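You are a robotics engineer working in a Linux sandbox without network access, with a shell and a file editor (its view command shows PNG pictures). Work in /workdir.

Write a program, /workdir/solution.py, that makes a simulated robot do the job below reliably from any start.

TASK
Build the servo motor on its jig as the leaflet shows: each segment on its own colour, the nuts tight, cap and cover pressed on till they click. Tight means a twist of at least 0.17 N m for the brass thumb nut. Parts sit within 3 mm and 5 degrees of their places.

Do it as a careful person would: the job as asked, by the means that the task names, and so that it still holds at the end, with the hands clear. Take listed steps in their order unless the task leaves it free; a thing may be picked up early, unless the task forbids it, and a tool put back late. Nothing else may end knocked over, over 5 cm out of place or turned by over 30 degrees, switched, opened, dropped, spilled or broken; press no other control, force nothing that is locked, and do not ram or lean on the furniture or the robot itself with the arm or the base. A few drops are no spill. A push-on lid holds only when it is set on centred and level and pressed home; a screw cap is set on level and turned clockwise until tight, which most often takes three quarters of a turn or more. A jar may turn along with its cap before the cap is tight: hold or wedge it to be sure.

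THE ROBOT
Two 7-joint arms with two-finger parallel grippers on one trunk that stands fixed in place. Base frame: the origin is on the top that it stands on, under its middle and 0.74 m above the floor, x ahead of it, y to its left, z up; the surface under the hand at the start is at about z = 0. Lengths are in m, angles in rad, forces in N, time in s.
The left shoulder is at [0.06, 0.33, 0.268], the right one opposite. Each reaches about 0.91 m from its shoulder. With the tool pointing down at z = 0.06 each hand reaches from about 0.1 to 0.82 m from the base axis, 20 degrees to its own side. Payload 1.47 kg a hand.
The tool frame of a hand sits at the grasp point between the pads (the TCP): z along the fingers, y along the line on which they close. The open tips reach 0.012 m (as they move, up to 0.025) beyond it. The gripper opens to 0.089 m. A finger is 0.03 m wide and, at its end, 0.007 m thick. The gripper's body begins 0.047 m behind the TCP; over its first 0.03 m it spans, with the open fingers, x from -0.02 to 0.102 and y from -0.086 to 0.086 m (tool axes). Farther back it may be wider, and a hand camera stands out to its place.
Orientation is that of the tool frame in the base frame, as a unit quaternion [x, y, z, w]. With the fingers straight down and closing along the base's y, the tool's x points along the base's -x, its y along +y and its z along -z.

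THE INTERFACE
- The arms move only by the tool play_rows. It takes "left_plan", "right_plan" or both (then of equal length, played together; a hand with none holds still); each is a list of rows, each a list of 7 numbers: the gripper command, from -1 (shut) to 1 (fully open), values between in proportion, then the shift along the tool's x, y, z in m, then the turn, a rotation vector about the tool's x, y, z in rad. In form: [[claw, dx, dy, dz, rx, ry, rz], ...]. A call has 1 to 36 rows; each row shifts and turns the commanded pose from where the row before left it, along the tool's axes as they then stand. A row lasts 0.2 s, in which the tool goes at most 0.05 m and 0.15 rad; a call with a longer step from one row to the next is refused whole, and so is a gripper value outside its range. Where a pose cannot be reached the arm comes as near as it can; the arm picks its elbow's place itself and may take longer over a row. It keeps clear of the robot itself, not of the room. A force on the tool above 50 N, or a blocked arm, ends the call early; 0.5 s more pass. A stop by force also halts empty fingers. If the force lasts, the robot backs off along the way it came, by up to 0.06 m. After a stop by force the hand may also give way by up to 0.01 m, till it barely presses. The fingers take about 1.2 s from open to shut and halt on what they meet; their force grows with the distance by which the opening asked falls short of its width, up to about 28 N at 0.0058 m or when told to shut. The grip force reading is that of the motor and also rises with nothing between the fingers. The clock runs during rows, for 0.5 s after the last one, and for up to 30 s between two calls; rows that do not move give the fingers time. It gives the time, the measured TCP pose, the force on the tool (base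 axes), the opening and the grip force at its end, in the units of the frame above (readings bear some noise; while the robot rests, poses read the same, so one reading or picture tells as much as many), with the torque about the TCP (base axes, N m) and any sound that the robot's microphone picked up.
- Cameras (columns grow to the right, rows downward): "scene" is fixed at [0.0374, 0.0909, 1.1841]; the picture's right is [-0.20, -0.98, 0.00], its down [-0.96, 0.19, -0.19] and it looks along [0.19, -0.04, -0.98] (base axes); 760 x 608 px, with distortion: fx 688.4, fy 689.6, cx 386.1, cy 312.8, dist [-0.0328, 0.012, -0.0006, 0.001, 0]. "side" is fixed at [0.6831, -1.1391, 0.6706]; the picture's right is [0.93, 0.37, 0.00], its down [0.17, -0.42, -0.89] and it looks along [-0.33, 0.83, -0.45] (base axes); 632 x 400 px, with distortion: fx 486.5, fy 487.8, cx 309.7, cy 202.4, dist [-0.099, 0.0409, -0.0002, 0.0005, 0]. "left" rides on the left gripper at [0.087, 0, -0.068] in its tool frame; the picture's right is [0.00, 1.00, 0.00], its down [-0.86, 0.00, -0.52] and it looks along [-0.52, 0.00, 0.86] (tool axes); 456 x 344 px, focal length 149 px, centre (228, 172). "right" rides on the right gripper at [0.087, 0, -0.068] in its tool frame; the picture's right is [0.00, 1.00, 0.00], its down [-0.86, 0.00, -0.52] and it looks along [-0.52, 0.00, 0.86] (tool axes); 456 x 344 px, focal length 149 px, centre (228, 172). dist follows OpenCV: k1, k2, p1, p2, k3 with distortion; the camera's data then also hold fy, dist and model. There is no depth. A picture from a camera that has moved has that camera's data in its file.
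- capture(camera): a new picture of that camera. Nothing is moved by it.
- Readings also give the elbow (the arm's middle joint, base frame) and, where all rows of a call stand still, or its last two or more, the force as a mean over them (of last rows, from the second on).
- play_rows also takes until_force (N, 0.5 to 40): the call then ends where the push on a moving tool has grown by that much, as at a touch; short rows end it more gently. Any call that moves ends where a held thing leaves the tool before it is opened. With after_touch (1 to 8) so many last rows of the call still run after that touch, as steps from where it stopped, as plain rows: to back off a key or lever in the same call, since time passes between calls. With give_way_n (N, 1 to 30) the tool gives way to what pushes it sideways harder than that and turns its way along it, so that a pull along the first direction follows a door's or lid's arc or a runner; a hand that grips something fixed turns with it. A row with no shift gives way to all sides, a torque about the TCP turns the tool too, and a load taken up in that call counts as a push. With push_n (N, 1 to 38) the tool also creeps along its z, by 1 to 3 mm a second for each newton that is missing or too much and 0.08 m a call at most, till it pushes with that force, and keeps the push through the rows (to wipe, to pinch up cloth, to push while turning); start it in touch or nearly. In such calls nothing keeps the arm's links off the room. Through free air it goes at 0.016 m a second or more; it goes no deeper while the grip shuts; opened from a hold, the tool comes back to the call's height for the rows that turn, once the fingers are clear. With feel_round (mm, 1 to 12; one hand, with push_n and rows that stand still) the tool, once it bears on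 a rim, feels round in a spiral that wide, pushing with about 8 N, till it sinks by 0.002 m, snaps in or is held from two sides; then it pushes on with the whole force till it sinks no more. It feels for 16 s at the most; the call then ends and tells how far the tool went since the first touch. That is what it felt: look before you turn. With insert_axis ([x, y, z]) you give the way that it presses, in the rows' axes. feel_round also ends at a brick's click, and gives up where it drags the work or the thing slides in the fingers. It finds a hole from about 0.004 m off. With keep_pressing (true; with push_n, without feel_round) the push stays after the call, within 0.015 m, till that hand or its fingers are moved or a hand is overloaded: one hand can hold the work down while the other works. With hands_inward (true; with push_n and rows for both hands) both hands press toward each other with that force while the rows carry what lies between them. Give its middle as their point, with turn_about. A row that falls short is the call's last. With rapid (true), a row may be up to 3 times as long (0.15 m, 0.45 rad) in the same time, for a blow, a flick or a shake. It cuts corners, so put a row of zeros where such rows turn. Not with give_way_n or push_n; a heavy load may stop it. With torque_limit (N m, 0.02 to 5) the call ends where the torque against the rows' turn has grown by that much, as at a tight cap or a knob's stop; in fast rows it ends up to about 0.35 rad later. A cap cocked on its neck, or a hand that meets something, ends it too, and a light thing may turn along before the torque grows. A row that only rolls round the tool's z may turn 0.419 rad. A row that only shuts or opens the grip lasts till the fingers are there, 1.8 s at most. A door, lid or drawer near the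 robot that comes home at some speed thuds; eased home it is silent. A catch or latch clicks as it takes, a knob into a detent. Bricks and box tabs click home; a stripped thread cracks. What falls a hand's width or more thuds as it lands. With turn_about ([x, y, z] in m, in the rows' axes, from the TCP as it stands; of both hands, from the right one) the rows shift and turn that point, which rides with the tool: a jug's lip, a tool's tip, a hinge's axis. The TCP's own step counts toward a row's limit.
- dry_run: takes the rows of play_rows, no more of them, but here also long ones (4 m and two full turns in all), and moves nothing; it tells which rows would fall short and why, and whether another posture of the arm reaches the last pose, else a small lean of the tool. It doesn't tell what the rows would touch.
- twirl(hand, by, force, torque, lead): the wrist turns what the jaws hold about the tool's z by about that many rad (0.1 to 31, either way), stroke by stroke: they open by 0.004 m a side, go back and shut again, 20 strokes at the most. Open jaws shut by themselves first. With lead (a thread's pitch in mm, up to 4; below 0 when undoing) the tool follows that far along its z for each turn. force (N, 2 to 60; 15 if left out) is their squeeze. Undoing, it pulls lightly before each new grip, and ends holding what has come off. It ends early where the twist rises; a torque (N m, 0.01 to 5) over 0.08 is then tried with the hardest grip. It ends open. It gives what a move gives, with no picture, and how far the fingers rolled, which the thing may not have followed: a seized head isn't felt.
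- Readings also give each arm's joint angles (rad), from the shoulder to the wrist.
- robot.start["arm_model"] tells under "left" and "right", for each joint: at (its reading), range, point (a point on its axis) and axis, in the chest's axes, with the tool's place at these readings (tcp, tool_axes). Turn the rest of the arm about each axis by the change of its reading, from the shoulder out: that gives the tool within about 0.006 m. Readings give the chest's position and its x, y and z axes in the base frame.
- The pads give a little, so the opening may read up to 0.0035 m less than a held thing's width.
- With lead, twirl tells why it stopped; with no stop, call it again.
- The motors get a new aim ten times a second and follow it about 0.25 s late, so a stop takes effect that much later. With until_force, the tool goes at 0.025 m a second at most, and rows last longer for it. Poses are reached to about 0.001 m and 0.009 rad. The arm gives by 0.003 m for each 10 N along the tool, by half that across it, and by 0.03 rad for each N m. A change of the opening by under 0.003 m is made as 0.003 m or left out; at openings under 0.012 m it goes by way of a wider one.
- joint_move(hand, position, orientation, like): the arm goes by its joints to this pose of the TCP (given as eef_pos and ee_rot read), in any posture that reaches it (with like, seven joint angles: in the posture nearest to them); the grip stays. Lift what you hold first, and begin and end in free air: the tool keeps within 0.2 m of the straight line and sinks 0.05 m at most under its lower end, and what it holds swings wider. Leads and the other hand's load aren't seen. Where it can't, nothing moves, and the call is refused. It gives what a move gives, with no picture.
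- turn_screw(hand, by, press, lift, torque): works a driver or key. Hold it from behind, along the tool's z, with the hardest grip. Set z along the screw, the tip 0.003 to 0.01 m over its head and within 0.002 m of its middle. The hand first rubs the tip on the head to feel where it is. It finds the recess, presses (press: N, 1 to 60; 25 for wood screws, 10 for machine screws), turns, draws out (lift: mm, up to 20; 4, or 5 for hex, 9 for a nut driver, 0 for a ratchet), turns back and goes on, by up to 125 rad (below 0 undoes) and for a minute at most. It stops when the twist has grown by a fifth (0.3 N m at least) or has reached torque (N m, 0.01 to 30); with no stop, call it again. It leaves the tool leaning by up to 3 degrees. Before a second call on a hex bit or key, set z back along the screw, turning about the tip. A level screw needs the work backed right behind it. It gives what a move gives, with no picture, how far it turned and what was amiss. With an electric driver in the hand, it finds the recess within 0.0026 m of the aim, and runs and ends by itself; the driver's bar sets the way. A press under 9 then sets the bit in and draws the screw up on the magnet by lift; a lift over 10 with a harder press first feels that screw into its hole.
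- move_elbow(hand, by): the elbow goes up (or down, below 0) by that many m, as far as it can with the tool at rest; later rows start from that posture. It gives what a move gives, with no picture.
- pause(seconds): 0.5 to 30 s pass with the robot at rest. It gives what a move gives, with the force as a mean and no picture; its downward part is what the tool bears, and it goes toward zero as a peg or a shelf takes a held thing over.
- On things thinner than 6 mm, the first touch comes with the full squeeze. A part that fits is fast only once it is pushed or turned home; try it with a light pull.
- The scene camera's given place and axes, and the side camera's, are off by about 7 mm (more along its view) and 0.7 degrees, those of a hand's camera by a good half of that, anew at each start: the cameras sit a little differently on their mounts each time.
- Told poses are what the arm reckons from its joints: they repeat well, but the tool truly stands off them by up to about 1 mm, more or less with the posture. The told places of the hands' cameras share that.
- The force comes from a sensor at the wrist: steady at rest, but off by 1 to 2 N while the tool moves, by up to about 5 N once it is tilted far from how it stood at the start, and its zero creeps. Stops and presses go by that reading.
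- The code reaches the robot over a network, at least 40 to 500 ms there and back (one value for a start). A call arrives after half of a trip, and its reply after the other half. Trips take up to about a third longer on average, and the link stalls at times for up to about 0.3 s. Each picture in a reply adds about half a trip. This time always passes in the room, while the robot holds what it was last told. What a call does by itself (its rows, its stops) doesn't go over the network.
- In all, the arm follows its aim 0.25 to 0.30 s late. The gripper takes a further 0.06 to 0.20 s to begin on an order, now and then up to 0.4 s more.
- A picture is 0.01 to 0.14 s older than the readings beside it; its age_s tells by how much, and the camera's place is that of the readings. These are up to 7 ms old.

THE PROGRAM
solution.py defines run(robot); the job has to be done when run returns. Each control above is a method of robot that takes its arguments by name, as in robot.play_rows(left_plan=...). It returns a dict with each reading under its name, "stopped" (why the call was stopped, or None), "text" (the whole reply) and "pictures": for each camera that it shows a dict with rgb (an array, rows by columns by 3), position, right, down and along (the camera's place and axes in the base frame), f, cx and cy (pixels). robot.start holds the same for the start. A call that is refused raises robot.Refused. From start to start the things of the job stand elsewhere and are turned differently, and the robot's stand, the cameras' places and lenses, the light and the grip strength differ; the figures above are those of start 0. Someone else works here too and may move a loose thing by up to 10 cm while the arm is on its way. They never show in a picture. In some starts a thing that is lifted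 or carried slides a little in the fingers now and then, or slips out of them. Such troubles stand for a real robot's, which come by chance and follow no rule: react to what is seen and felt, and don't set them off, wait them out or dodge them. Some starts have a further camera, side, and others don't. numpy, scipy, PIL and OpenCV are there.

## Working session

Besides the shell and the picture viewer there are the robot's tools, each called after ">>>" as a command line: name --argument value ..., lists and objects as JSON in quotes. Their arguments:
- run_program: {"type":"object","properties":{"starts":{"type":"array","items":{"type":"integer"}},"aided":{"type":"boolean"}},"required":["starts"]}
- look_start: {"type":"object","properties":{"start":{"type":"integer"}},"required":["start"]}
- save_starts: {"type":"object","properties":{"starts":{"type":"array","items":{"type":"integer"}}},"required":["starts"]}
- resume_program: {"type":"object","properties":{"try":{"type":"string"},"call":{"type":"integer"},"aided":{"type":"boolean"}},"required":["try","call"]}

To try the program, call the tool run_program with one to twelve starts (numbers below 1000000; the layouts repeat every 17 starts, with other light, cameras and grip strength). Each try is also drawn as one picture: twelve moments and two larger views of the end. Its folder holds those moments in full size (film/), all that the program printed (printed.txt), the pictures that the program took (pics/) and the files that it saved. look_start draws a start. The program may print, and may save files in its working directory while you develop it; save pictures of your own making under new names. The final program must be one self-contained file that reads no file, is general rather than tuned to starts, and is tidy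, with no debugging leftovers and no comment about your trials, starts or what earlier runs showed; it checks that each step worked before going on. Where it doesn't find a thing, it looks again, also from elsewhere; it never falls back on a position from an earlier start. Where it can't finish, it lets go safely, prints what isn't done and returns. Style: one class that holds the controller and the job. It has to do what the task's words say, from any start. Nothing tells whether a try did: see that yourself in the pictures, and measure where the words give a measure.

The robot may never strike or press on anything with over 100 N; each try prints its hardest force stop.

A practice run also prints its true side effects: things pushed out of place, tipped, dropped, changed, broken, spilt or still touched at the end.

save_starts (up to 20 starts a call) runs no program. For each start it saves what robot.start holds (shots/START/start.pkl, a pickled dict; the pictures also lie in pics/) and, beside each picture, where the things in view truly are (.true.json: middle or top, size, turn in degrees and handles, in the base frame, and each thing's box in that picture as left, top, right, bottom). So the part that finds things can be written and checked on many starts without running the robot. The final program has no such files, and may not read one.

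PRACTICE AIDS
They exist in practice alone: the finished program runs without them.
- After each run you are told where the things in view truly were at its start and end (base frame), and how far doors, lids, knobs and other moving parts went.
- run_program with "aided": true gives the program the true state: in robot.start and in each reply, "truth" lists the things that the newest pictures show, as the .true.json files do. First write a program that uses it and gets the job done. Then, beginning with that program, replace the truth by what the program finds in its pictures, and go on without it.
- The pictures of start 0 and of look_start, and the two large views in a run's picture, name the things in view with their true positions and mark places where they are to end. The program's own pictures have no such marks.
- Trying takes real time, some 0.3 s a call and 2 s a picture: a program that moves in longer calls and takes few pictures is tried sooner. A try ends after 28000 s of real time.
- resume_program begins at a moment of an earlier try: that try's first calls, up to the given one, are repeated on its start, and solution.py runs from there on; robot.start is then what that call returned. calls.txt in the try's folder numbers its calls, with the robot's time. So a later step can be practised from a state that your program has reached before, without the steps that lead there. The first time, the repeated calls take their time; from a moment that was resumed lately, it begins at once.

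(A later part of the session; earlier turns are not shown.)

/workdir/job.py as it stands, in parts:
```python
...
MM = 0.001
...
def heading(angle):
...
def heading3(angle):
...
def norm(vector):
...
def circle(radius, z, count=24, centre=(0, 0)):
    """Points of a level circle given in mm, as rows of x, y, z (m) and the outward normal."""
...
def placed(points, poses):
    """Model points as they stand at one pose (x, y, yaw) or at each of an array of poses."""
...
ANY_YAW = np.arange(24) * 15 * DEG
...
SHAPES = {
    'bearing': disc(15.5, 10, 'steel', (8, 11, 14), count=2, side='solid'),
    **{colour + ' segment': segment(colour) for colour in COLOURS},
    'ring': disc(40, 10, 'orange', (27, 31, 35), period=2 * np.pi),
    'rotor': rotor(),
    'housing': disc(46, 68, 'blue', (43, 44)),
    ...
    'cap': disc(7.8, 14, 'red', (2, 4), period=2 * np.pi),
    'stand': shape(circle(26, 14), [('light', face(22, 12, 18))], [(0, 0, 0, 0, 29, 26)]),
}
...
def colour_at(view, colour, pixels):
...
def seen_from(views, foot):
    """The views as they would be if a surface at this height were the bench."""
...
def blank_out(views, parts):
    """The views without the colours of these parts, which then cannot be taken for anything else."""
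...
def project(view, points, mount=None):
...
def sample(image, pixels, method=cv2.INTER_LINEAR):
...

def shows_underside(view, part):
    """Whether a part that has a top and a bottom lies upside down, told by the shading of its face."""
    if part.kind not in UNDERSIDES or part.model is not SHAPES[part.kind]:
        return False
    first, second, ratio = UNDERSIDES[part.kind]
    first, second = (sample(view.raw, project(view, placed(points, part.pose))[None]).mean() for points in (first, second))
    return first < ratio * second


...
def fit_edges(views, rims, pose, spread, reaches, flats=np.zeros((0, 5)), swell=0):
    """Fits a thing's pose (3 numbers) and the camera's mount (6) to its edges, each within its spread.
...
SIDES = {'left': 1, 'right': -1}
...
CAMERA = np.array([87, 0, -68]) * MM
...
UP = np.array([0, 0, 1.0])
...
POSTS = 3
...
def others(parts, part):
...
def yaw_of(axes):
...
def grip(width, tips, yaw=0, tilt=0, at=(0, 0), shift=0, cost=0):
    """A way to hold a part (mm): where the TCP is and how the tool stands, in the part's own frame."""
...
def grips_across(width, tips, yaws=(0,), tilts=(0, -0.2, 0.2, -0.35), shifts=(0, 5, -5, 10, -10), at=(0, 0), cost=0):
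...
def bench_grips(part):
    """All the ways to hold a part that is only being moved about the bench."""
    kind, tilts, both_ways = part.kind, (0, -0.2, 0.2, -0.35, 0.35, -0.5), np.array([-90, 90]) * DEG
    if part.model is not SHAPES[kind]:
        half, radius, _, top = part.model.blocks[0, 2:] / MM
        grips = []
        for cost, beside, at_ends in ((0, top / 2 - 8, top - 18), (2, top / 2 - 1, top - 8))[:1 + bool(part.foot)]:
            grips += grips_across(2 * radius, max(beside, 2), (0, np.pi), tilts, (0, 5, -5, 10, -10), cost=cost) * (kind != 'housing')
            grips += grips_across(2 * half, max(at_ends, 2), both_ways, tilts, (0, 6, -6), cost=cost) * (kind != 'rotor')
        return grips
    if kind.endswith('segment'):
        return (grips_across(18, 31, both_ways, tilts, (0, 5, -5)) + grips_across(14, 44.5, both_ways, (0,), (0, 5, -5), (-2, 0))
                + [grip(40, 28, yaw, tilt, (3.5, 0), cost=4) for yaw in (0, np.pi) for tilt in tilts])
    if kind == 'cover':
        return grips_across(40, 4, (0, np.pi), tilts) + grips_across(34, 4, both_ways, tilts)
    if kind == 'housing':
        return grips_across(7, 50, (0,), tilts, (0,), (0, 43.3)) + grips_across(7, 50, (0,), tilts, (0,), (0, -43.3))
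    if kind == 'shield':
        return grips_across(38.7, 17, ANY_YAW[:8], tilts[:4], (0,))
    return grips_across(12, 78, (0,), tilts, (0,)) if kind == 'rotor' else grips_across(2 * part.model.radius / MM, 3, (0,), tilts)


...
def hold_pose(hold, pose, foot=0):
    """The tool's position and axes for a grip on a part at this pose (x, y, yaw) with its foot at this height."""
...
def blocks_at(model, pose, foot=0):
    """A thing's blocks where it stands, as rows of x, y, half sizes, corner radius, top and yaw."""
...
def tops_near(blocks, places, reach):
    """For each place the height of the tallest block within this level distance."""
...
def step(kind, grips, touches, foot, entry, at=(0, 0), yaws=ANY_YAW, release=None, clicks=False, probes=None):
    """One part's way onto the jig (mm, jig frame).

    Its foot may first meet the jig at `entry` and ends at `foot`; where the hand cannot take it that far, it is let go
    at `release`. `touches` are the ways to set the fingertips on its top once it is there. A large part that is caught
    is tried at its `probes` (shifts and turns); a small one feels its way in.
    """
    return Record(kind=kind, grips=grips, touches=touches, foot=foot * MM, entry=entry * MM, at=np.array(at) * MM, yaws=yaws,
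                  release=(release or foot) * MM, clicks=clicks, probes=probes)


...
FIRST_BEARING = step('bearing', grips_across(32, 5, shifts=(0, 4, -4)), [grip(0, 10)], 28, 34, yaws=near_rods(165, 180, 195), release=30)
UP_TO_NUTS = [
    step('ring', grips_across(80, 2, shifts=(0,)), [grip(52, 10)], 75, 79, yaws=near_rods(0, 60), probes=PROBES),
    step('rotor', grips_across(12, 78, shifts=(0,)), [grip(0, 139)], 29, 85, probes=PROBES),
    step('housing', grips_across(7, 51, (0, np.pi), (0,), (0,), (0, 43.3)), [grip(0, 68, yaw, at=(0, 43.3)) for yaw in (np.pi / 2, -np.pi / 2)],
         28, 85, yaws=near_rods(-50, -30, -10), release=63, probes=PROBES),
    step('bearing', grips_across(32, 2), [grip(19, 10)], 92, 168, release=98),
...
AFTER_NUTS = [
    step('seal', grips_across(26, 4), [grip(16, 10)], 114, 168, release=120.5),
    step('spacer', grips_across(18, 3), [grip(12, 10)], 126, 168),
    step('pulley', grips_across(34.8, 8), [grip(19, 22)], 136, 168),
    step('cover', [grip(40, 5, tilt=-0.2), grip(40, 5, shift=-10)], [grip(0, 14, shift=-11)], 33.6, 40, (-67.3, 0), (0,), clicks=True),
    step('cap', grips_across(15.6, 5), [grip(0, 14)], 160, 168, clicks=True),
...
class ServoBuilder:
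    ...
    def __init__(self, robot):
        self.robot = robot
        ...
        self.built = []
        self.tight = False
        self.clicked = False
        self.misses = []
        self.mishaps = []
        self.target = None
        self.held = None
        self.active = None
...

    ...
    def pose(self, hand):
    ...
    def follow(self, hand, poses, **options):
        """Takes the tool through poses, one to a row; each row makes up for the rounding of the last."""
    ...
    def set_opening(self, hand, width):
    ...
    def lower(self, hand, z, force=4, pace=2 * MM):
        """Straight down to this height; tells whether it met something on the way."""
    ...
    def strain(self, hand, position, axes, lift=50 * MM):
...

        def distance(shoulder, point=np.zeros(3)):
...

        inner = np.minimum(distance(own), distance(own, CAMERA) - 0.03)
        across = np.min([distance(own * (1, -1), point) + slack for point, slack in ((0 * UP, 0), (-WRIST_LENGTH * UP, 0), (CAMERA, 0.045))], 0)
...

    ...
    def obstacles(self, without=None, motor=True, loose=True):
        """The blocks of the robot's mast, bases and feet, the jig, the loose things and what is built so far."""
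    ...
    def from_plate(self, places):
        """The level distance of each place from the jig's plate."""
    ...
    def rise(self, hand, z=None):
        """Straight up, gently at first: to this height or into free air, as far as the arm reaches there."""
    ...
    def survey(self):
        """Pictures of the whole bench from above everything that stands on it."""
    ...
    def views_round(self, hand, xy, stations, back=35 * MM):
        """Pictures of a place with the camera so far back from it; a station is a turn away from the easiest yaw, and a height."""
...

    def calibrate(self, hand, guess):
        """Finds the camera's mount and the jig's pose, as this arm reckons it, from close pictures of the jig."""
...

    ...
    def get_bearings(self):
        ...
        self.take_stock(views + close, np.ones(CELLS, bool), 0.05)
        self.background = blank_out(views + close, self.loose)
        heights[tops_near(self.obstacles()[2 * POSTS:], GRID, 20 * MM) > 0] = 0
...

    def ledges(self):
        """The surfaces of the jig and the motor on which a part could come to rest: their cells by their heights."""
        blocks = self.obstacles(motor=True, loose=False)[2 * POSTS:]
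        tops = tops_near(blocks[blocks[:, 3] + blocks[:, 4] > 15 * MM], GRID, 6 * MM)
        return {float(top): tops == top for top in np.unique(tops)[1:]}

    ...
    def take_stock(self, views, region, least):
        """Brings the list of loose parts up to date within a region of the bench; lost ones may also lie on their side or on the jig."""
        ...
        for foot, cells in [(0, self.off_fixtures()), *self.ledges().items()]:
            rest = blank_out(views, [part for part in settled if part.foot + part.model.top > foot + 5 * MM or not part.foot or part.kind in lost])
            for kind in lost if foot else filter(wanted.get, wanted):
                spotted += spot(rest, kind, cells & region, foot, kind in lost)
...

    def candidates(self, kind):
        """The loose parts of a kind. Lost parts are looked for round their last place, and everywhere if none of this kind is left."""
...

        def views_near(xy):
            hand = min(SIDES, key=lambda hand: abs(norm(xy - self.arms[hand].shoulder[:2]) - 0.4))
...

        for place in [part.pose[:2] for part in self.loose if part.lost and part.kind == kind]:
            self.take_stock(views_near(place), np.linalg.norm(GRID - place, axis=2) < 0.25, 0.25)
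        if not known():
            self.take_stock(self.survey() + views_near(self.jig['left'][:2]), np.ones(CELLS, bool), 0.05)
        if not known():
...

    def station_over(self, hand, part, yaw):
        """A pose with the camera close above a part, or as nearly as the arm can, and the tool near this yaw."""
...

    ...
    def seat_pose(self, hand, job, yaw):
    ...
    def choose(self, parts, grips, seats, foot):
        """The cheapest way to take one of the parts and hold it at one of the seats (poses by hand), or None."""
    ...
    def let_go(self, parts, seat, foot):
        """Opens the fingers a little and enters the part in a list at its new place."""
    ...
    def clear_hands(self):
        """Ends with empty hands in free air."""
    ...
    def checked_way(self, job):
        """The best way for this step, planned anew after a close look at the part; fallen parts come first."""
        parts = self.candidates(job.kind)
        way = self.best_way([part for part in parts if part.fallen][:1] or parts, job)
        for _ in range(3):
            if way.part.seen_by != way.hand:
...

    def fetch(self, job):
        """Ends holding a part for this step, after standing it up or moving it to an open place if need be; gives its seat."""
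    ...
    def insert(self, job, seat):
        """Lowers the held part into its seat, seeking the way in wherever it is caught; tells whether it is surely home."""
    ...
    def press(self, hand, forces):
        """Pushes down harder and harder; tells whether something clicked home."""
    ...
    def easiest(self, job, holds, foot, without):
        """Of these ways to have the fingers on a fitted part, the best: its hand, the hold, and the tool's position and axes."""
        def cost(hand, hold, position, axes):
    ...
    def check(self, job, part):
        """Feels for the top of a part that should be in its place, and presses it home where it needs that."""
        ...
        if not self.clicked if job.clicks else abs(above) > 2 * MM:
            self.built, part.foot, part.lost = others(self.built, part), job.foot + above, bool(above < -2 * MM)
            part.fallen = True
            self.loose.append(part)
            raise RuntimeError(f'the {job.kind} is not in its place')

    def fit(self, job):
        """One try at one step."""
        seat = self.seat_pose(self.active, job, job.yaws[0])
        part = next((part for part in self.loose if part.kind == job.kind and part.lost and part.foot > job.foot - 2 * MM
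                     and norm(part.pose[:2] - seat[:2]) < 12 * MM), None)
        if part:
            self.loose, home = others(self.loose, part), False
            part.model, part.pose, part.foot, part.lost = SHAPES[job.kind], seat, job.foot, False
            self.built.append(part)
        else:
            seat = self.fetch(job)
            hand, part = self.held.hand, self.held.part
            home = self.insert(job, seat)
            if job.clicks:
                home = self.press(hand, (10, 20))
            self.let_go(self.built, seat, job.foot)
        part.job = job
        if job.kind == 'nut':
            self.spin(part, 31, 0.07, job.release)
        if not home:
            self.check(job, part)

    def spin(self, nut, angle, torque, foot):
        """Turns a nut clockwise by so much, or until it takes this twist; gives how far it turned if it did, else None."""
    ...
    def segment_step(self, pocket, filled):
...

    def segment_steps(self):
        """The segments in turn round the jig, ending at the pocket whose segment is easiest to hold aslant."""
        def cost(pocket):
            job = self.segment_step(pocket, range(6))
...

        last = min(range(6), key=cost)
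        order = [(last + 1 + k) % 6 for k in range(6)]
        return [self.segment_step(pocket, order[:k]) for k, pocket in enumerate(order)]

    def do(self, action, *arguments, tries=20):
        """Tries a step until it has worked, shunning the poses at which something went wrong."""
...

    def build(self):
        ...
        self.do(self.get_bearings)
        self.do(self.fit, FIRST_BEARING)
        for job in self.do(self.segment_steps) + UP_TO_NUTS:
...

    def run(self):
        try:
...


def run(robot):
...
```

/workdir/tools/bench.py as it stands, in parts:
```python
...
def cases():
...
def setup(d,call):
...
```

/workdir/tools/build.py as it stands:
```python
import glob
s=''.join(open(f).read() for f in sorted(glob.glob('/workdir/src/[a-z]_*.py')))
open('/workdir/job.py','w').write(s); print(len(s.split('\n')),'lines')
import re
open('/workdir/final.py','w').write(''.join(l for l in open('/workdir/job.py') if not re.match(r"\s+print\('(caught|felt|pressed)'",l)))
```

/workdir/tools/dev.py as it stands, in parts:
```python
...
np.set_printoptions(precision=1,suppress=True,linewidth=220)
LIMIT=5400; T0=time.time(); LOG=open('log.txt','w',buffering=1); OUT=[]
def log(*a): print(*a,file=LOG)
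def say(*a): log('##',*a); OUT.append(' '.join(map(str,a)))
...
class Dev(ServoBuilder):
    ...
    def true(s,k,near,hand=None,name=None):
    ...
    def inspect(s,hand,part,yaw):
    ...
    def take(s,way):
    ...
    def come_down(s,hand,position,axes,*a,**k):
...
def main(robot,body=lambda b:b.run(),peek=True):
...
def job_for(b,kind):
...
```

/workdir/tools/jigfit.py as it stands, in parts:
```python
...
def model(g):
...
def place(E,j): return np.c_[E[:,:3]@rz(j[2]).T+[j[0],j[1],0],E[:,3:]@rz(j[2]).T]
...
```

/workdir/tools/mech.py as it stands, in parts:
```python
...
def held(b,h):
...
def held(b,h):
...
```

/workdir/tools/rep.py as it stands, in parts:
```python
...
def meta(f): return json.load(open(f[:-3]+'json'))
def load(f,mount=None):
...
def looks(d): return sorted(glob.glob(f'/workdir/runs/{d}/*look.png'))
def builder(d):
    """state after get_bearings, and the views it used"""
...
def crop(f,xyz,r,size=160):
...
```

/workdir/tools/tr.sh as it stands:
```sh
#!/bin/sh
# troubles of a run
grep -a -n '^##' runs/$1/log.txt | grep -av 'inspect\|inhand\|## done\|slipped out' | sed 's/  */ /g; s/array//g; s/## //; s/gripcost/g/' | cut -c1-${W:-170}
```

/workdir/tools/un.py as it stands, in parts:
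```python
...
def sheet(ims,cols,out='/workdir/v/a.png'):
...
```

```bash
cd /workdir; cat > /tmp/t2.py <<'E'
import sys; sys.path.insert(0,'/workdir/tools')
from bench import *
def presence(views,model,pose,foot):
    colour,points=model.marks[0]; out=[]
    for v in seen_from(views,foot):
        px=project(v,placed(points,pose))[None]
        if sample(v.weight,px).min()>0: out.append(colour_at(v,colour,px).mean())
    return out
for d,n,kind,fs,call,T in cases():
    b=setup(d,call)
    if not b.built or b.built[-1].kind.split()[-1] not in('segment','ring') or not fs: continue
    b.colours=pickle.load(open(f'/workdir/runs/{d}/state_{call:04d}.pkl','rb'))['colours']
    views=[rep.load(f,b.mounts) for f in fs[-5:]]; c=np.mean([v.position[:2] for v in views],0); dist=norm(c-b.jig['left'][:2])
    if dist>.11: continue
    P,N=[],[]
    if b.built[-1].kind=='ring': P=[np.median(presence(views,b.built[-1].model,b.built[-1].pose,.075))]
    else:
        for k in range(6):
            j=b.segment_step(k,[]); pose=b.seat_pose('left',j,j.yaws[0]); s=np.median(presence(views,SHAPES[j.kind],pose,.028))
            (P if any(norm(p.pose[:2]-pose[:2])<.01 for p in b.built) else N).append(s)
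        N.append(np.median(presence(views,SHAPES['ring'],b.jig['left'],.075)))
    print(d[:3],d[9:],n,kind[:6],round(dist*1000),np.array(P),np.array(N))
E
python3 /tmp/t2.py 2>&1 | cut -c1-120; python3 - <<'E'
import json
print([t for t in json.load(open('/workdir/shots/1/pics/000_scene.true.json'))['things'] if 'stand' in t['name']])
E
```

```text
  return _methods._mean(a, axis=axis, dtype=dtype,
  ret = ret.dtype.type(ret / rcount)
047 2015 431 rotor 101 [1.] []
048 2019 282 yellow 29 [0.81 1.  ] [0.22 0.2  0.38 0.13 0.04]
048 2019 439 yellow 84 [1.   0.58 1.   1.   1.  ] [0.08 0.03]
048 2020 403 red se 9 [1.   1.   0.82 1.  ] [0.1  0.13 0.06]
048 2023 266 yellow 100 [0.36 0.97] [0.   0.01 0.   0.   0.  ]
048 2023 449 yellow 8 [1.   0.75 1.   1.   1.  ] [0.18 0.11]
051 2040 247 green  106 [0.36 1.   0.99] [0.   0.02 0.   0.04]
051 2040 385 ring 43 [1.   1.   0.77 1.   1.   1.  ] [0.06]
051 2047 249 yellow 58 [0.56 1.  ] [0.02 0.07 0.3  0.1  0.01]
055 6006 200 red se 84 [1.   0.99] [0.24 0.   0.   0.   0.  ]
055 6007 263 green  106 [0.91 1.   1.  ] [0.   0.   0.   0.02]
055 6007 366 ring 57 [1.   1.   0.84 1.   1.   1.  ] [0.05]
055 6009 250 yellow 25 [0.23 1.   1.  ] [0.37 0.   0.06 0.03]
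055 6009 370 green  19 [0.17 1.   1.   1.  ] [0.   0.29 0.01]
055 6009 409 green  106 [0.18 1.   1.   1.  ] [0.   0.19 0.01]
055 6009 442 green  92 [0.13 1.   1.   1.  ] [0.06 0.26 0.04]
055 6009 502 green  14 [0.34 1.   1.   1.  ] [0.   0.16 0.04]
055 6009 529 green  101 [0.27 1.   1.   1.  ] [0.03 0.23 0.02]
055 6009 605 green  14 [0.36 1.   1.   1.  ] [0.   0.16 0.03]
055 6009 632 green  102 [0.16 1.   1.   1.  ] [0.01 0.28 0.03]
055 6009 694 green  14 [0.32 1.   1.   1.  ] [0.   0.15 0.03]
055 6009 907 green  102 [0.14 1.   1.   1.  ] [0.   0.23 0.03]
055 6012 327 rotor 48 [1.] []
055 6012 380 rotor 13 [1.] []
055 6014 401 rotor 38 [1.] []
055 6016 388 rotor 43 [1.] []
055 6016 446 rotor 14 [1.] []
055 6016 518 rotor 79 [1.] []
056 6019 322 green  44 [1. 1. 1.] [0.   0.   0.01 0.03]
056 6019 507 rotor 95 [1.] []
056 6021 191 red se 109 [0.99 1.  ] [0.   0.   0.   0.   0.01]
056 6021 291 red se 86 [1.   0.81] [ 0.  0.  0.  0. nan]
056 6021 316 red se 96 [1.   0.61] [ 0. nan  0.  0. nan]
056 6021 349 red se 95 [ 1. nan] [ 0. nan  0.  0. nan]
056 6021 414 yellow 28 [1.   0.85 0.15] [0.34 0.27 0.08 0.01]
056 6028 477 ring 56 [1.   1.   0.93 1.   1.   1.  ] [0.09]
056 6028 593 rotor 84 [0.96] []
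056 6028 647 rotor 14 [1.] []
[]
```

```bash
cd /workdir; python3 - <<'E'
import sys; sys.path.insert(0,'tools'); from rep import *
fs=looks('055_start6009')
for n in (250,502):
    f=[x for x in fs if int(x.split('/')[-1][:4])<=n][-1]
    print([(t['name'][:6],t['centre'],t['tilt']) for t in meta(f)['truth'] if 'yellow' in t['name']])
for f in fs[:16]:
    s=[t for t in meta(f)['truth'] if 'stand' in t['name']]
    if s: print(s); break
A=[crop(x,(.34,.05,.06),.075,240) for x in [x for x in fs if int(x.split('/')[-1][:4])<=502][-5:-1]]
sheet(A,4)
E
```

```text
[('yellow', [0.341, 0.018, 0.054], 0), ('yellow', [0.387, 0.102, 0.021], 90)]
[('yellow', [0.341, 0.018, 0.054], 0), ('yellow', [0.341, 0.082, 0.054], 0)]
```

View /workdir/v/a.png

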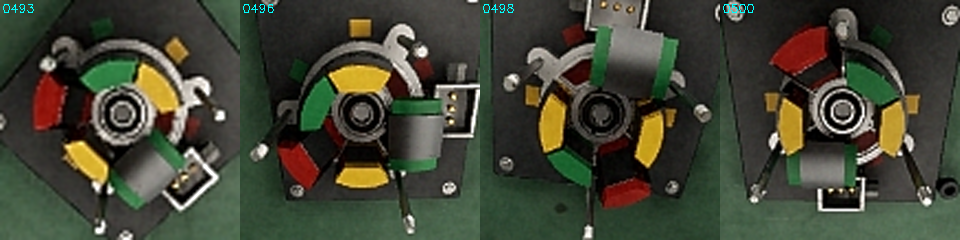

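```bash
cd /workdir; python3 - <<'E'
import sys; sys.path.insert(0,'tools'); from rep import *
fs=looks('055_start6009')
f=[x for x in fs if int(x.split('/')[-1][:4])<=502][-1]
print([(t['name'][:6],t['centre'],t['tilt']) for t in meta(f)['truth'] if 'red s' in t['name']])
A=[crop(x,(.403,-.005,.015),.04,240) for x in looks('056_start6019')[:26]]
b,V=builder('056_start6019')
st=pickle.load(open(sorted(glob.glob('runs/056_start6019/state_*'))[0],'rb')); p=[p for p in st['loose'] if p.kind=='stand'][0]; print(p.pose*1000,p.score)
for r,zs in ((19,(17,19,21,23)),(17,(19,21)),(21,(19,21))):
    for z in zs:
        n,a=fit_edges(V,circle(r,z,48),p.pose,(3*MM,3*MM,0),(3,2,1.5),swell=.3); print(r,z,round(a,2),n[:2]*1000)
E
```

```text
[('red st', [0.376, 0.069, 0.054], 24), ('red st', [0.516, 0.318, 0.026], 0)]
[397.5   1.    0. ] 0.5829377174377441
19 17 0.18 [395.5  -1.6]
19 19 0.23 [396.7  -1.4]
19 21 0.29 [397.6  -0.8]
19 23 0.41 [397.5  -1.8]
17 19 0.11 [395.9  -1.7]
17 21 0.19 [397.1  -2.3]
21 19 0.3 [398.1   0.6]
21 21 0.45 [398.8  -0.5]
```

```bash
cd /workdir; python3 - <<'E'
import sys; sys.path.insert(0,'/workdir/tools'); from ed import sub
sub('a', "[(0, 0, 0, 0, 29, 26)]", "[(0, 0, 0, 0, 29, 21)]")
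sub('c', """    return grips_across(12, 78, (0,), tilts, (0,)) if kind == 'rotor' else grips_across(2 * part.model.radius / MM, 3, (0,), tilts)
""", """    if kind == 'rotor':
        return grips_across(12, 78, (0,), tilts, (0,))
    return grips_across(2 * part.model.radius / MM, 3, (0,), tilts[:5]) + [grip(2 * part.model.radius / MM, 3, 0, tilt, shift=6) for tilt in tilts[5:]]
""", "(0, -0.2, 0.2, -0.35, 0.35, -0.5), np.array", "(0, -0.2, 0.2, -0.35, 0.35, -0.5, -0.64), np.array",
"""    return Record(kind=kind, grips=grips, touches=touches, foot=foot * MM, entry=entry * MM, at=np.array(at) * MM, yaws=yaws,
                  release=(release or foot) * MM, clicks=clicks, probes=probes)""",
"""    return Record(kind=kind, grips=grips, touches=touches, foot=foot * MM, entry=entry * MM, at=np.array(at) * MM, yaws=yaws,
                  release=(release or foot) * MM, clicks=clicks, probes=probes, place=(*at, foot))""")
sub('d', "inner = np.minimum(distance(own), distance(own, CAMERA) - 0.03)", "inner = np.minimum(distance(own, -0.03 * UP) - 0.015, distance(own, CAMERA) - 0.03)",
"        self.tight = False\n", "        self.order = []\n        self.done = set()\n        self.shaken = False\n        self.tight = False\n")
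sub('e', "self.background = blank_out(views + close, self.loose)", "self.background = blank_out(views + close, [part for part in self.loose if part.kind != 'stand'])",
('    def ledges(self):', '        tops = tops_near(blocks[blocks'), '''    def ledges(self):
        """The surfaces of the jig, the motor and the stand on which a part could come to rest: their cells by their heights."""
        stands = [blocks_at(part.model, part.pose) for part in self.loose if part.kind == 'stand']
        blocks = np.vstack([self.obstacles(loose=False)[2 * POSTS:], *stands])
''',
"""            rest = blank_out(views, [part for part in settled if part.foot + part.model.top > foot + 5 * MM or not part.foot or part.kind in lost])
""", """            rest = blank_out(views, [part for part in settled if part.foot + part.model.top > foot + 5 * MM or part.kind in lost
                                     or not part.foot and part.kind != 'stand'])
""",
("""        def views_near(xy):""", "        for place in [part.pose[:2]"), "",
"self.take_stock(views_near(place)", "self.take_stock(self.views_near(place)",
"self.survey() + views_near(", "self.survey() + self.views_near(",
"    def calibrate(self, hand, guess):", '''    def views_near(self, xy):
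        """Pictures of a place from all round, by the arm that suits it best and, if that gets too few, by the other."""
        views = []
        for hand in sorted(SIDES, key=lambda hand: abs(norm(xy - self.arms[hand].shoulder[:2]) - 0.37)):
            if len(views) < 3:
                views += self.views_round(hand, xy, ((0, 0.3), (-0.8, 0.2), (-2.2, 0.2), (0.8, 0.2), (2.2, 0.2)), 55 * MM)
        return views

    def calibrate(self, hand, guess):''',
"    def station_over(self, hand, part, yaw):", '''    def review(self):
        """After trouble at the jig, once nothing lies on top of the motor: looks whether its segments or its ring are still in place."""
        if not self.shaken or any(part.foot > 40 * MM and not part.lost for part in self.loose):
            return
        self.shaken, layer = False, self.built[-1].kind.split()[-1] if self.built else None
        if layer in ('segment', 'ring'):
            views = self.views_near(self.jig['left'][:2])
            gone = [part for part in self.built if part.kind.endswith(layer) and presence(views, part) < 0.45]
            for part in gone:
                self.unbuild(part, 0, lost=True)
            if gone:
                raise RuntimeError(f'the {gone[0].kind} has been knocked out of its place')

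    def unbuild(self, part, foot, lost):
        """Enters a part that has turned out not to be in its place among the loose ones again."""
        self.built = others(self.built, part)
        self.done.discard(part.job.place)
        part.foot, part.lost, part.fallen = foot, lost, True
        self.loose.append(part)

    def station_over(self, hand, part, yaw):''')
sub('b', "def shows_underside(view, part):", '''def presence(views, part):
    """From 0 to 1: how much of a part's own colour most of the views show where it should be."""
    colour, points = part.model.marks[0]
    return np.median([colour_at(view, colour, project(view, placed(points, part.pose))).mean() for view in seen_from(views, part.foot)])


def shows_underside(view, part):''')
sub('f', """        parts = self.candidates(job.kind)
        way = self.best_way""", """        parts = self.candidates(job.kind)
        self.review()
        way = self.best_way""",
"""            self.built, part.foot, part.lost = others(self.built, part), job.foot + above, bool(above < -2 * MM)
            part.fallen = True
            self.loose.append(part)
""", """            self.unbuild(part, job.foot + above, lost=bool(above < -2 * MM))
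""",
('    def fit(self, job):', "        part.job = job\n"), '''    def fit(self, job):
        """One try at one step; a part that may be in its place already, from an earlier try or by a fall, is only felt for."""
        seat, home = self.seat_pose(self.active, job, job.yaws[0]), False
        part = next((part for part in self.built + [part for part in self.loose if part.lost] if part.kind == job.kind
                     and part.foot > job.foot - 2 * MM and norm(part.pose[:2] - seat[:2]) < 12 * MM), None)
        if part:
            self.loose, self.built = others(self.loose, part), others(self.built, part) + [part]
            part.model, part.pose, part.foot, part.lost = SHAPES[job.kind], seat, job.foot, False
        else:
            seat = self.fetch(job)
            hand, part = self.held.hand, self.held.part
            home = self.insert(job, seat)
            if job.clicks:
                home = self.press(hand, (10, 20))
            self.let_go(self.built, seat, job.foot)
''',
"""        if not home:
            self.check(job, part)
""", """        if not home:
            self.check(job, part)
        self.done.add(job.place)
""",
('    def segment_steps(self):', "        def cost(pocket)"), '''    def order_segments(self):
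        """Puts the pockets in turn round the jig, ending at the one whose segment is easiest to hold aslant."""
''',
("        order = [(last + 1 + k)", "    def do(self"), '''        self.order = [(last + 1 + k) % 6 for k in range(6)]

    def steps(self):
        """All the steps in the leaflet's order; the grips on a segment suit the neighbours that stand by now."""
        filled = [pocket for pocket in range(6) if self.segment_step(pocket, []).place in self.done]
        return [FIRST_BEARING, *(self.segment_step(pocket, filled) for pocket in self.order), *UP_TO_NUTS, *AFTER_NUTS]

    def advance(self, count):
        """Does those of the first so many steps that are not done, or have been undone since."""
        for index in range(count):
            job = self.steps()[index]
            if job.place not in self.done:
                self.clear_hands()
                self.fit(job)

''',
"""                self.target = None
                if attempt""", """                self.shaken |= bool(self.built and self.active and self.from_plate(self.pose(self.active)[0]) < 60 * MM)
                self.target = None
                if attempt""",
("        self.do(self.fit, FIRST_BEARING)", "    def run(self):"), '''        self.do(self.order_segments)
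        for count in range(1, len(self.steps()) + 1):
            self.do(self.advance, count)
            if count == len(self.steps()) - len(AFTER_NUTS):
                self.do(self.tighten, tries=3)

''')
E
python3 tools/build.py; grep -n "hand = self.active\|self.active, job" src/*.py
```

```text
1693 lines
src/f_job.py:296:        seat, home = self.seat_pose(self.active, job, job.yaws[0]), False
src/f_job.py:320:            hand = self.active
```

```bash
cd /workdir; cat > solution.py <<'E'
import sys; sys.path[:0]=['/workdir/tools']; import dev, os
from dev import *
N=int(os.getcwd().split('start')[-1])
def knock(b,part,far):
    b.clear_hands(); hand,touch,P,R=b.easiest(part.job,part.job.touches,part.foot,part); b.set_opening(hand,0)
    b.come_down(hand,P-UP*3*MM,R,spare=8*MM,pace=2*MM); here=b.aims[hand][0]
    b.follow(hand,[(here+s*far*heading3(part.pose[2]),R) for s in np.linspace(0,1,15)],push_n=5,until_force=15); b.rise(hand)
    t=b.true(part.kind,part.pose[:2],hand); say('KNOCK',part.kind,t and (np.array(t['centre'])*1000,t['tilt'])); b.shaken=True
def move_to(b,kind,grips,seats,foot):
    p=next(p for p in b.loose if p.kind==kind); w=b.choose([p],grips,seats,0)
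    if not w: say('no way',kind); return
    b.inspect(w.hand,p,yaw_of(hold_pose(w.grip,p.pose+(0,0,w.turned))[1])); w=b.choose([p],grips,{h:(s if h==w.hand else [np.array([2.,2,0])]) for h,s in seats.items()},0)
    b.take(w); b.come_down(w.hand,*hold_pose(w.grip,w.seat,foot+4*MM)); b.lower(w.hand,w.grip.position[2]+foot-3*MM,3); b.let_go(b.loose,w.seat,0); b.rise(w.hand)
    p.lost=p.fallen=True; p.pose=p.pose+(.04,.03,0); say('PLACED',kind,w.seat[:2]*1000)
def body(b):
    b.do(b.get_bearings); b.do(b.order_segments)
    for c in range(1,5): b.do(b.advance,c)
    knock(b,b.built[1+N%3],(12,25)[N%2]*MM)
    b.do(b.advance,5); b.do(b.advance,6); say('SEGS',len(b.built))
    st=next(p for p in b.loose if p.kind=='stand'); kind=('nut','seal','cap','bearing')[N%4]; b.clear_hands()
    p=next(p for p in b.loose if p.kind==kind); keep=b.loose; b.loose=others(b.loose,st)
    move_to(b,kind,bench_grips(p),dict.fromkeys(SIDES,[np.r_[st.pose[:2]+.003,y] for y in ANY_YAW]),21*MM); b.loose.append(st)
    b.do(cycle,b,job_for(b,kind)); say('STAND OK')
    p=next(p for p in b.loose if p.kind=='spacer'); r=(86,90,96,104)[N%4]*MM; b.clear_hands()
    move_to(b,'spacer',bench_grips(p)[-2:],{h:[np.r_[b.arms[h].shoulder[:2]+r*heading(a),a+np.pi] for a in (-1,-.5,0,.5,1)] for h in SIDES},0)
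    b.do(cycle,b,job_for(b,'spacer')); say('BASE OK')
def run(robot): dev.main(robot,body)
E
sed -i 's/LIMIT=5400/LIMIT=2000/' tools/dev.py
```

```text
(no output)
```

>>> run_program --starts '[8000,8001,8002,8003]' --aided true

```text
start 8000: the program ran to its end; ended at 627 s after 320 calls; force stops 1, the hardest at 64 N; side effects: sm nut is still touched; picture: runs/059_start8000/film.png
truly, at the start (base frame, m): motor bearing middle [0.407, 0.021, 0.005], turned -63.0 degrees; motor bearing middle [0.083, -0.063, 0.005], turned -129.0 degrees; yellow stator segment middle [0.306, 0.001, 0.026], turned 96.0 degrees; green stator segment middle [0.191, -0.115, 0.026], turned 174.0 degrees; red stator segment middle [0.2, 0.095, 0.026], turned 165.0 degrees; yellow stator segment middle [0.232, 0.344, 0.026], turned -80.0 degrees; green stator segment middle [0.178, 0.207, 0.026], turned -4.0 degrees; red stator segment middle [0.26, 0.261, 0.026], turned 41.0 degrees; orange bus ring middle [0.294, 0.124, 0.005], turned 145.0 degrees; blue stator housing middle [0.106, -0.542, 0.034], turned -34.0 degrees; servo rotor middle [0.385, -0.13, 0.07], turned -141.0 degrees; front shield middle [0.422, -0.55, 0.014], turned 165.0 degrees; brown lip seal middle [0.139, -0.13, 0.005], turned 32.0 degrees; black shaft spacer middle [0.185, -0.393, 0.005], turned -119.0 degrees; toothed pulley middle [0.386, -0.431, 0.011], turned 89.0 degrees; brass thumb nut middle [0.14, -0.041, 0.007], turned -79.0 degrees
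truly, at the end (base frame, m): motor bearing middle [0.29, -0.15, 0.033], turned -33.0 degrees; motor bearing middle [0.083, -0.063, 0.005], turned -129.0 degrees; yellow stator segment middle [0.29, -0.118, 0.054], turned 90.0 degrees; green stator segment middle [0.318, -0.166, 0.054], turned -29.0 degrees; red stator segment middle [0.317, -0.135, 0.054], turned 30.0 degrees; yellow stator segment middle [0.232, 0.344, 0.026], turned -80.0 degrees; green stator segment middle [0.263, -0.135, 0.054], turned 150.0 degrees; red stator segment middle [0.262, -0.166, 0.054], turned -150.0 degrees; orange bus ring middle [0.294, 0.124, 0.005], turned 145.0 degrees; blue stator housing middle [0.106, -0.542, 0.034], turned -34.0 degrees; servo rotor middle [0.385, -0.13, 0.07], turned -141.0 degrees; front shield middle [0.422, -0.55, 0.014], turned 165.0 degrees; brown lip seal middle [0.139, -0.13, 0.005], turned 32.0 degrees; black shaft spacer middle [0.185, -0.393, 0.005], turned -119.0 degrees; toothed pulley middle [0.386, -0.431, 0.011], turned 89.0 degrees; brass thumb nut middle [0.14, -0.041, 0.007], turned -79.0 degrees
[put down green segment] | SEGS 6 | EXC e RuntimeError(f'the {hand} arm was stopped: {stopped}')
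RuntimeError: the right arm was stopped: stopped in row 26 (right hand): the force on the tool passed its limit at 64 N (the readings are from after the stop); the commanded pose is now the measured one

built 6 calls 320 sim 627.0 real 443

start 8001: the program ran to its end; ended at 1153 s after 594 calls; force stops 0; side effects: sm spacer is still touched; picture: runs/059_start8001/film.png
truly, at the start (base frame, m): motor bearing middle [0.28, 0.157, 0.005], turned 7.0 degrees; motor bearing middle [0.576, 0.392, 0.005], turned 139.0 degrees; yellow stator segment middle [0.452, -0.075, 0.026], turned -147.0 degrees; green stator segment middle [0.364, 0.114, 0.026], turned 107.0 degrees; red stator segment middle [0.595, 0.237, 0.026], turned -89.0 degrees; yellow stator segment middle [0.429, 0.235, 0.026], turned 67.0 degrees; green stator segment middle [0.444, 0.068, 0.026], turned -117.0 degrees; red stator segment middle [0.354, 0.258, 0.026], turned 124.0 degrees; orange bus ring middle [0.241, 0.349, 0.005], turned 91.0 degrees; blue stator housing middle [0.466, -0.335, 0.034], turned -77.0 degrees; servo rotor middle [0.388, -0.154, 0.07], turned 81.0 degrees; front shield middle [0.358, -0.533, 0.014], turned 126.0 degrees; brown lip seal middle [0.221, -0.044, 0.005], turned -16.0 degrees; black shaft spacer middle [0.328, -0.308, 0.005], turned -49.0 degrees; toothed pulley middle [0.289, -0.219, 0.011], turned -34.0 degrees; brass thumb nut middle [0.16, 0.016, 0.007], turned 172.0 degrees
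truly, at the end (base frame, m): motor bearing middle [0.28, 0.157, 0.005], turned 7.0 degrees; motor bearing middle [0.34, -0.05, 0.033], turned 125.0 degrees; yellow stator segment middle [0.34, -0.082, 0.054], turned -90.0 degrees; green stator segment middle [0.368, -0.066, 0.054], turned -30.0 degrees; red stator segment middle [0.595, 0.237, 0.026], turned -89.0 degrees; yellow stator segment middle [0.34, -0.018, 0.054], turned 90.0 degrees; green stator segment middle [0.312, -0.034, 0.054], turned 150.0 degrees; red stator segment middle [0.313, -0.066, 0.054], turned -150.0 degrees; orange bus ring middle [0.241, 0.349, 0.005], turned 91.0 degrees; blue stator housing middle [0.466, -0.335, 0.034], turned -77.0 degrees; servo rotor middle [0.388, -0.154, 0.07], turned 81.0 degrees; front shield middle [0.358, -0.533, 0.014], turned 126.0 degrees; brown lip seal middle [0.432, 0.125, 0.005], turned -141.0 degrees; black shaft spacer middle [0.112, -0.251, 0.039], turned -22.0 degrees; toothed pulley middle [0.289, -0.219, 0.011], turned -34.0 degrees; brass thumb nut middle [0.16, 0.016, 0.007], turned 172.0 degrees
.8 -60.2   5. ] tilt 0 | STAND OK | EXC k)
           ~^^^^^
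           ~~~~~~~~~~~~^^
Refused: it found no way there; nothing moved

built 6 calls 594 sim 1153.0 real 780

start 8002: the program ran to its end; ended at 681 s after 334 calls; force stops 0; side effects: sm spacer is still touched; picture: runs/059_start8002/film.png
truly, at the start (base frame, m): motor bearing middle [0.345, 0.307, 0.005], turned 130.0 degrees; motor bearing middle [0.388, 0.076, 0.005], turned 179.0 degrees; yellow stator segment middle [0.309, 0.062, 0.026], turned -165.0 degrees; green stator segment middle [0.518, 0.11, 0.026], turned 69.0 degrees; red stator segment middle [0.26, 0.384, 0.026], turned -138.0 degrees; yellow stator segment middle [0.211, -0.091, 0.026], turned -58.0 degrees; green stator segment middle [0.411, -0.016, 0.026], turned -14.0 degrees; red stator segment middle [0.461, -0.012, 0.026], turned 98.0 degrees; orange bus ring middle [0.165, 0.035, 0.005], turned -131.0 degrees; blue stator housing middle [0.272, -0.414, 0.034], turned -169.0 degrees; servo rotor middle [0.381, -0.54, 0.07], turned -129.0 degrees; front shield middle [0.569, -0.512, 0.014], turned -87.0 degrees; brown lip seal middle [0.423, -0.612, 0.005], turned -66.0 degrees; black shaft spacer middle [0.125, -0.481, 0.005], turned -142.0 degrees; toothed pulley middle [0.463, -0.466, 0.011], turned -108.0 degrees; brass thumb nut middle [0.165, -0.255, 0.007], turned -144.0 degrees
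truly, at the end (base frame, m): motor bearing middle [0.34, -0.15, 0.033], turned 115.0 degrees; motor bearing middle [0.388, 0.076, 0.005], turned 179.0 degrees; yellow stator segment middle [0.34, -0.118, 0.054], turned 90.0 degrees; green stator segment middle [0.367, -0.166, 0.054], turned -30.0 degrees; red stator segment middle [0.26, 0.384, 0.026], turned -138.0 degrees; yellow stator segment middle [0.34, -0.182, 0.054], turned -90.0 degrees; green stator segment middle [0.313, -0.134, 0.054], turned 150.0 degrees; red stator segment middle [0.312, -0.166, 0.054], turned -150.0 degrees; orange bus ring middle [0.165, 0.035, 0.005], turned -131.0 degrees; blue stator housing middle [0.272, -0.414, 0.034], turned -169.0 degrees; servo rotor middle [0.381, -0.54, 0.07], turned -129.0 degrees; front shield middle [0.569, -0.512, 0.014], turned -87.0 degrees; brown lip seal middle [0.423, -0.612, 0.005], turned -66.0 degrees; black shaft spacer middle [0.159, -0.364, 0.075], turned -84.0 degrees; toothed pulley middle [0.463, -0.466, 0.011], turned -108.0 degrees; brass thumb nut middle [0.165, -0.255, 0.007], turned -144.0 degrees
95.5] | [put down cap] | STAND OK | EXC k)
           ~^^^^^
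           ~~~~~~~~~~~~^^
Refused: it found no way there; nothing moved

built 6 calls 334 sim 680.6 real 461

start 8003: the program ran to its end; ended at 1562 s after 801 calls; force stops 0; side effects: none; picture: runs/059_start8003/film.png
truly, at the start (base frame, m): motor bearing middle [0.137, 0.043, 0.005], turned 131.0 degrees; motor bearing middle [0.525, 0.108, 0.005], turned -122.0 degrees; yellow stator segment middle [0.607, 0.217, 0.026], turned -96.0 degrees; green stator segment middle [0.379, 0.033, 0.026], turned -25.0 degrees; red stator segment middle [0.339, 0.351, 0.026], turned -80.0 degrees; yellow stator segment middle [0.438, -0.141, 0.026], turned -62.0 degrees; green stator segment middle [0.46, 0.245, 0.026], turned 102.0 degrees; red stator segment middle [0.468, -0.286, 0.026], turned -128.0 degrees; orange bus ring middle [0.292, 0.045, 0.005], turned -94.0 degrees; blue stator housing middle [0.408, -0.448, 0.034], turned -98.0 degrees; servo rotor middle [0.211, -0.323, 0.07], turned 168.0 degrees; front shield middle [0.448, -0.592, 0.014], turned 72.0 degrees; brown lip seal middle [0.324, -0.267, 0.005], turned -156.0 degrees; black shaft spacer middle [0.288, -0.529, 0.005], turned -179.0 degrees; toothed pulley middle [0.285, -0.444, 0.011], turned -110.0 degrees; brass thumb nut middle [0.287, -0.039, 0.007], turned -96.0 degrees
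truly, at the end (base frame, m): motor bearing middle [0.4, -0.296, 0.024], turned 11.0 degrees; motor bearing middle [0.34, -0.15, 0.033], turned 158.0 degrees; yellow stator segment middle [0.34, -0.182, 0.054], turned -90.0 degrees; green stator segment middle [0.368, -0.167, 0.054], turned -31.0 degrees; red stator segment middle [0.312, -0.166, 0.054], turned -151.0 degrees; yellow stator segment middle [0.438, -0.141, 0.026], turned -62.0 degrees; green stator segment middle [0.313, -0.134, 0.054], turned 149.0 degrees; red stator segment middle [0.368, -0.134, 0.054], turned 31.0 degrees; orange bus ring middle [0.292, 0.045, 0.005], turned -94.0 degrees; blue stator housing middle [0.42, -0.44, 0.034], turned -110.0 degrees; servo rotor middle [0.212, -0.321, 0.07], turned 167.0 degrees; front shield middle [0.448, -0.592, 0.014], turned 72.0 degrees; brown lip seal middle [0.323, -0.269, 0.005], turned -152.0 degrees; black shaft spacer middle [0.115, -0.242, 0.005], turned -62.0 degrees; toothed pulley middle [0.285, -0.444, 0.011], turned -110.0 degrees; brass thumb nut middle [0.287, -0.039, 0.007], turned -96.0 degrees
jig 147 | -> [52.2 -5.5 15. ] tilt 90 | [put down yellow segment] | [put down yellow segment] | SEGS 6 | PLACED bearing [ 399.5 -296.5] | the fingers met something on their way to the bearing | the fingers met something on their way to the bearing | STAND OK | PLACED spacer [ 116.1 -242.4] | BASE OK
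built 6 calls 801 sim 1561.8 real 1089
```

```bash
cd /workdir; for r in 8000 8001 8002 8003; do echo == $r; W=130 sh tools/tr.sh 059_start$r | sed -n '/KNOCK/,$p' | grep -av "STEP\|caught\|hemmed" | awk '/SEGS/{exit} {print}' | head -9; done; grep -a -B6 "passed its limit" runs/059_start8000/log.txt | head -8 | cut -c1-150
```

```text
== 8000
257:KNOCK yellow segment (([ 290., -118., 54.]), 0)
278:take green segment left cost 4.9 g 1.8 seat [141. 87. 45.]
299:take green segment left cost 0.3 g 0.0 seat [ 262.8 -134. 150.3]
326:take red segment left cost 2.3 g 0.0 seat [ 262.9 -166. 210.3]
== 8001
360:KNOCK yellow segment (([340., -9., 54.]), 25)
376:the yellow segment has been knocked out of its place
391:stock 5 [('yellow segment', '', [456.0, -74.0], 0, np.float64(0.63), ''), ('yellow segment', '', [343.0, -4.0], 33, np.float64
409:fallen yellow segment call 355 upright [338.4 0.5 91.2] foot 33 true (([340., -9., 54.]), 25, 90.0)
410:take yellow segment right cost 9.3 g 0.8 seat [351. 213. 135.]
417:the fingers did not close on the yellow segment
436:fallen yellow segment call 378 upright [339.3 3.3 90.7] foot 33 true (([340., -7., 54.]), 29, 90.0)
437:drag yellow segment right -19.9
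438:from [339.3 3.3] to [391.2 33.3]
== 8002
234:KNOCK green segment (([ 313., -134., 54.]), 0)
257:take yellow segment right cost 0.1 g 0.0 seat [ 340. -181.7 270.1]
284:take green segment right cost 1.7 g 0.0 seat [ 367.7 -165.6 330.1]
== 8003
252:KNOCK yellow segment (([ 340., -192., 54.]), 27)
271:the yellow segment has been knocked out of its place
286:stock 5 [('yellow segment', '', [441.0, -140.0], 0, np.float64(0.5), ''), ('yellow segment', '', [341.0, -202.0], 33, np.float
302:fallen yellow segment call 260 upright [ 340.1 -203.4 267.7] foot 33 true (([ 340., -192., 54.]), 27, -90.0)
303:take yellow segment right cost 5.1 g 0.8 seat [498. 108. 315.]
310:the fingers did not close on the yellow segment
329:fallen yellow segment call 283 upright [ 340.9 -201.3 268.3] foot 33 true (([ 341., -190., 54.]), 24, -90.0)
330:drag yellow segment right -19.9
331:from [ 340.9 -201.3] to [ 392.9 -231.3]
314 t=609 joint r [ 172.2 -280.5  125.8] y=-150 w=34.0 F=[-0.1, -1.7, -0.2]  [0.4, -0.9, 0.0, 3.0, -0.0, 1.4, -0.1] [428] 
315 t=615 play_ r [ 172.5 -280.8   30.5] y=-150 w=34.0 F=[0.0, -1.7, 0.0] {'until_force': 6}  [431] 
316 t=617 play_ r [ 172.4 -280.8   30.5] y=-150 w=24.1 F=[-0.1, -1.6, 0.0]   [432] 
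317 capture right
318 t=619 play_ r [ 172.2 -281.1   37.5] y=-150 w=24.1 F=[-0.1, -1.9, -0.6]   [434] 
319 t=621 play_ r [ 172.1 -281.1  126.2] y=-150 w=24.1 F=[-0.1, -1.8, -0.4]   [436] 
320 t=627 play_ r [ 318.4 -313.1   44.6] y=169 w=24.1 F=[-1.5, -1.1, -0.3]   [443] row 26: the force on the tool passed its limit at 64 N (the reading
--
```

```bash
cd /workdir; for r in 8001 8003; do echo == $r; W=150 sh tools/tr.sh 059_start$r | sed -n '/PLACED/,$p' | head -19; done; grep -a -B5 REFUSED runs/059_start8002/log.txt | cut -c1-260 | tail -6;  grep -a -B3 REFUSED runs/059_start8001/log.txt | cut -c1-260 | tail -4
```

```text
== 8001
613:PLACED seal [ 401.5 -200. ]
631:stock 5 [('seal', '', [403.0, -200.0], 21, np.float64(0.57), '')] 1
635:fallen seal call 545 upright [ 401.6 -198.9 0. ] foot 21 true (([ 402., -200., 24.]), 0, -126.0)
636:take seal right cost 4.4 g 0.0 seat [393. 192. 240.]
646:SLIP seal after 13s foot 14 d_jig 241
648:-> [ 37.8 -60.2 5. ] tilt 0
667:stock 5 [('seal', '', [432.0, 124.0], 0, np.float64(0.9), '')] 1
671:fallen seal call 575 upright [432. 124.4 0. ] foot 0 true (([432., 125., 5.]), 0, -141.0)
672:STAND OK
680:take spacer right cost 6.3 g 4.1 seat [ 108.6 -254.2 237.3]
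== 8003
851:PLACED bearing [ 399.5 -296.5]
868:stock 5 [('bearing', 'L', [233.0, -319.0], 0, np.float64(0.42), '')] 4
872:fallen bearing call 745 lying [ 227.8 -323.7 10.9] foot 0 true (([ 400., -296., 24.]), 0, 11.0)
873:take bearing right cost 63.4 g 1.0 seat [477. 87. 225.]
879:the fingers met something on their way to the bearing
885:fallen bearing call 755 lying [ 224.9 -327.3 160.2] foot 0 true (([ 400., -296., 24.]), 0, 11.0)
886:take bearing right cost 36.6 g 1.0 seat [477. 87. 225.]
892:the fingers met something on their way to the bearing
898:fallen bearing call 765 upright [ 218.2 -324.1 0. ] foot 0 true (([ 400., -296., 24.]), 0, 11.0)
899:STAND OK
905:take spacer right cost 3.9 g 3.4 seat [ 116.1 -242.4 237.3]
923:PLACED spacer [ 116.1 -242.4]
937:stock 5 [('spacer', '', [118.0, -242.0], 0, np.float64(0.87), '')] 2
941:fallen spacer call 801 upright [ 117.1 -241.7 0. ] foot 0 true (([ 115., -242., 5.]), 0, -62.0)
942:BASE OK
329 capture right
330 t=673 play_ r [ 129.5 -489.    37. ] y=120 w=17.8 F=[0.6, 1.0, -1.1]   [453] 
331 t=675 play_ r [ 129.7 -488.9   54.8] y=120 w=17.8 F=[0.3, 1.0, -1.4]   [454] 
332 t=679 play_ r [ 167.9 -364.   101.4] y=178 w=17.8 F=[0.7, 0.0, -1.1]   [459]  right hand out of reach, approached as far as the arm can: row 15 (row 15: the arm would meet the robot's body; short by 0.006 m and 0.07 rad)
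333 t=681 play_ r [ 168.1 -364.2  101.5] y=178 w=17.8 F=[0.8, -0.1, -1.1]   [460]  right hand out of reach, approached as far as the arm can: row 2 (row 2: the arm would meet the robot's body; short by 0.006 m and 0.087 rad)
334 joint_move REFUSED it found no way there; nothing moved {'hand': 'right', 'position': [0.165, -0.33, 0.102], 'like': [-0.0, -0.495, -0.0, 2.915, -0.0, 1.362, -0.0], 'orientation': [0.949, -0.0, -0.315, -0.0]}
591 t=1151 play_ r [ 117.7 -242.9   64.5] y=-123 w=18.1 F=[1.3, -1.7, -0.4]   [777]  right hand out of reach, approached as far as the arm can: row 1 (row 1: the arm would meet the robot's body; short by 0.005 m and 0.0 rad)
592 t=1152 play_ r [ 117.8 -242.9   64.5] y=-123 w=18.1 F=[1.2, -1.6, -0.4]   [779]  right hand out of reach, approached as far as the arm can: row 1 (row 1: the arm would meet the robot's body; short by 0.006 m and 0.0 rad)
593 t=1153 play_ r [ 117.8 -242.9   64.5] y=-123 w=18.1 F=[1.2, -1.6, -0.4]   [779]  right hand out of reach, approached as far as the arm can: row 1 (row 1: the arm would meet the robot's body; short by 0.006 m and 0.0 rad)
594 joint_move REFUSED it found no way there; nothing moved {'hand': 'right', 'position': [0.113, -0.247, 0.065], 'like': [1.0, -0.379, -0.0, 2.971, -0.0, 1.19, -0.0], 'orientation': [0.833, 0.455, -0.276, 0.151]}
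```

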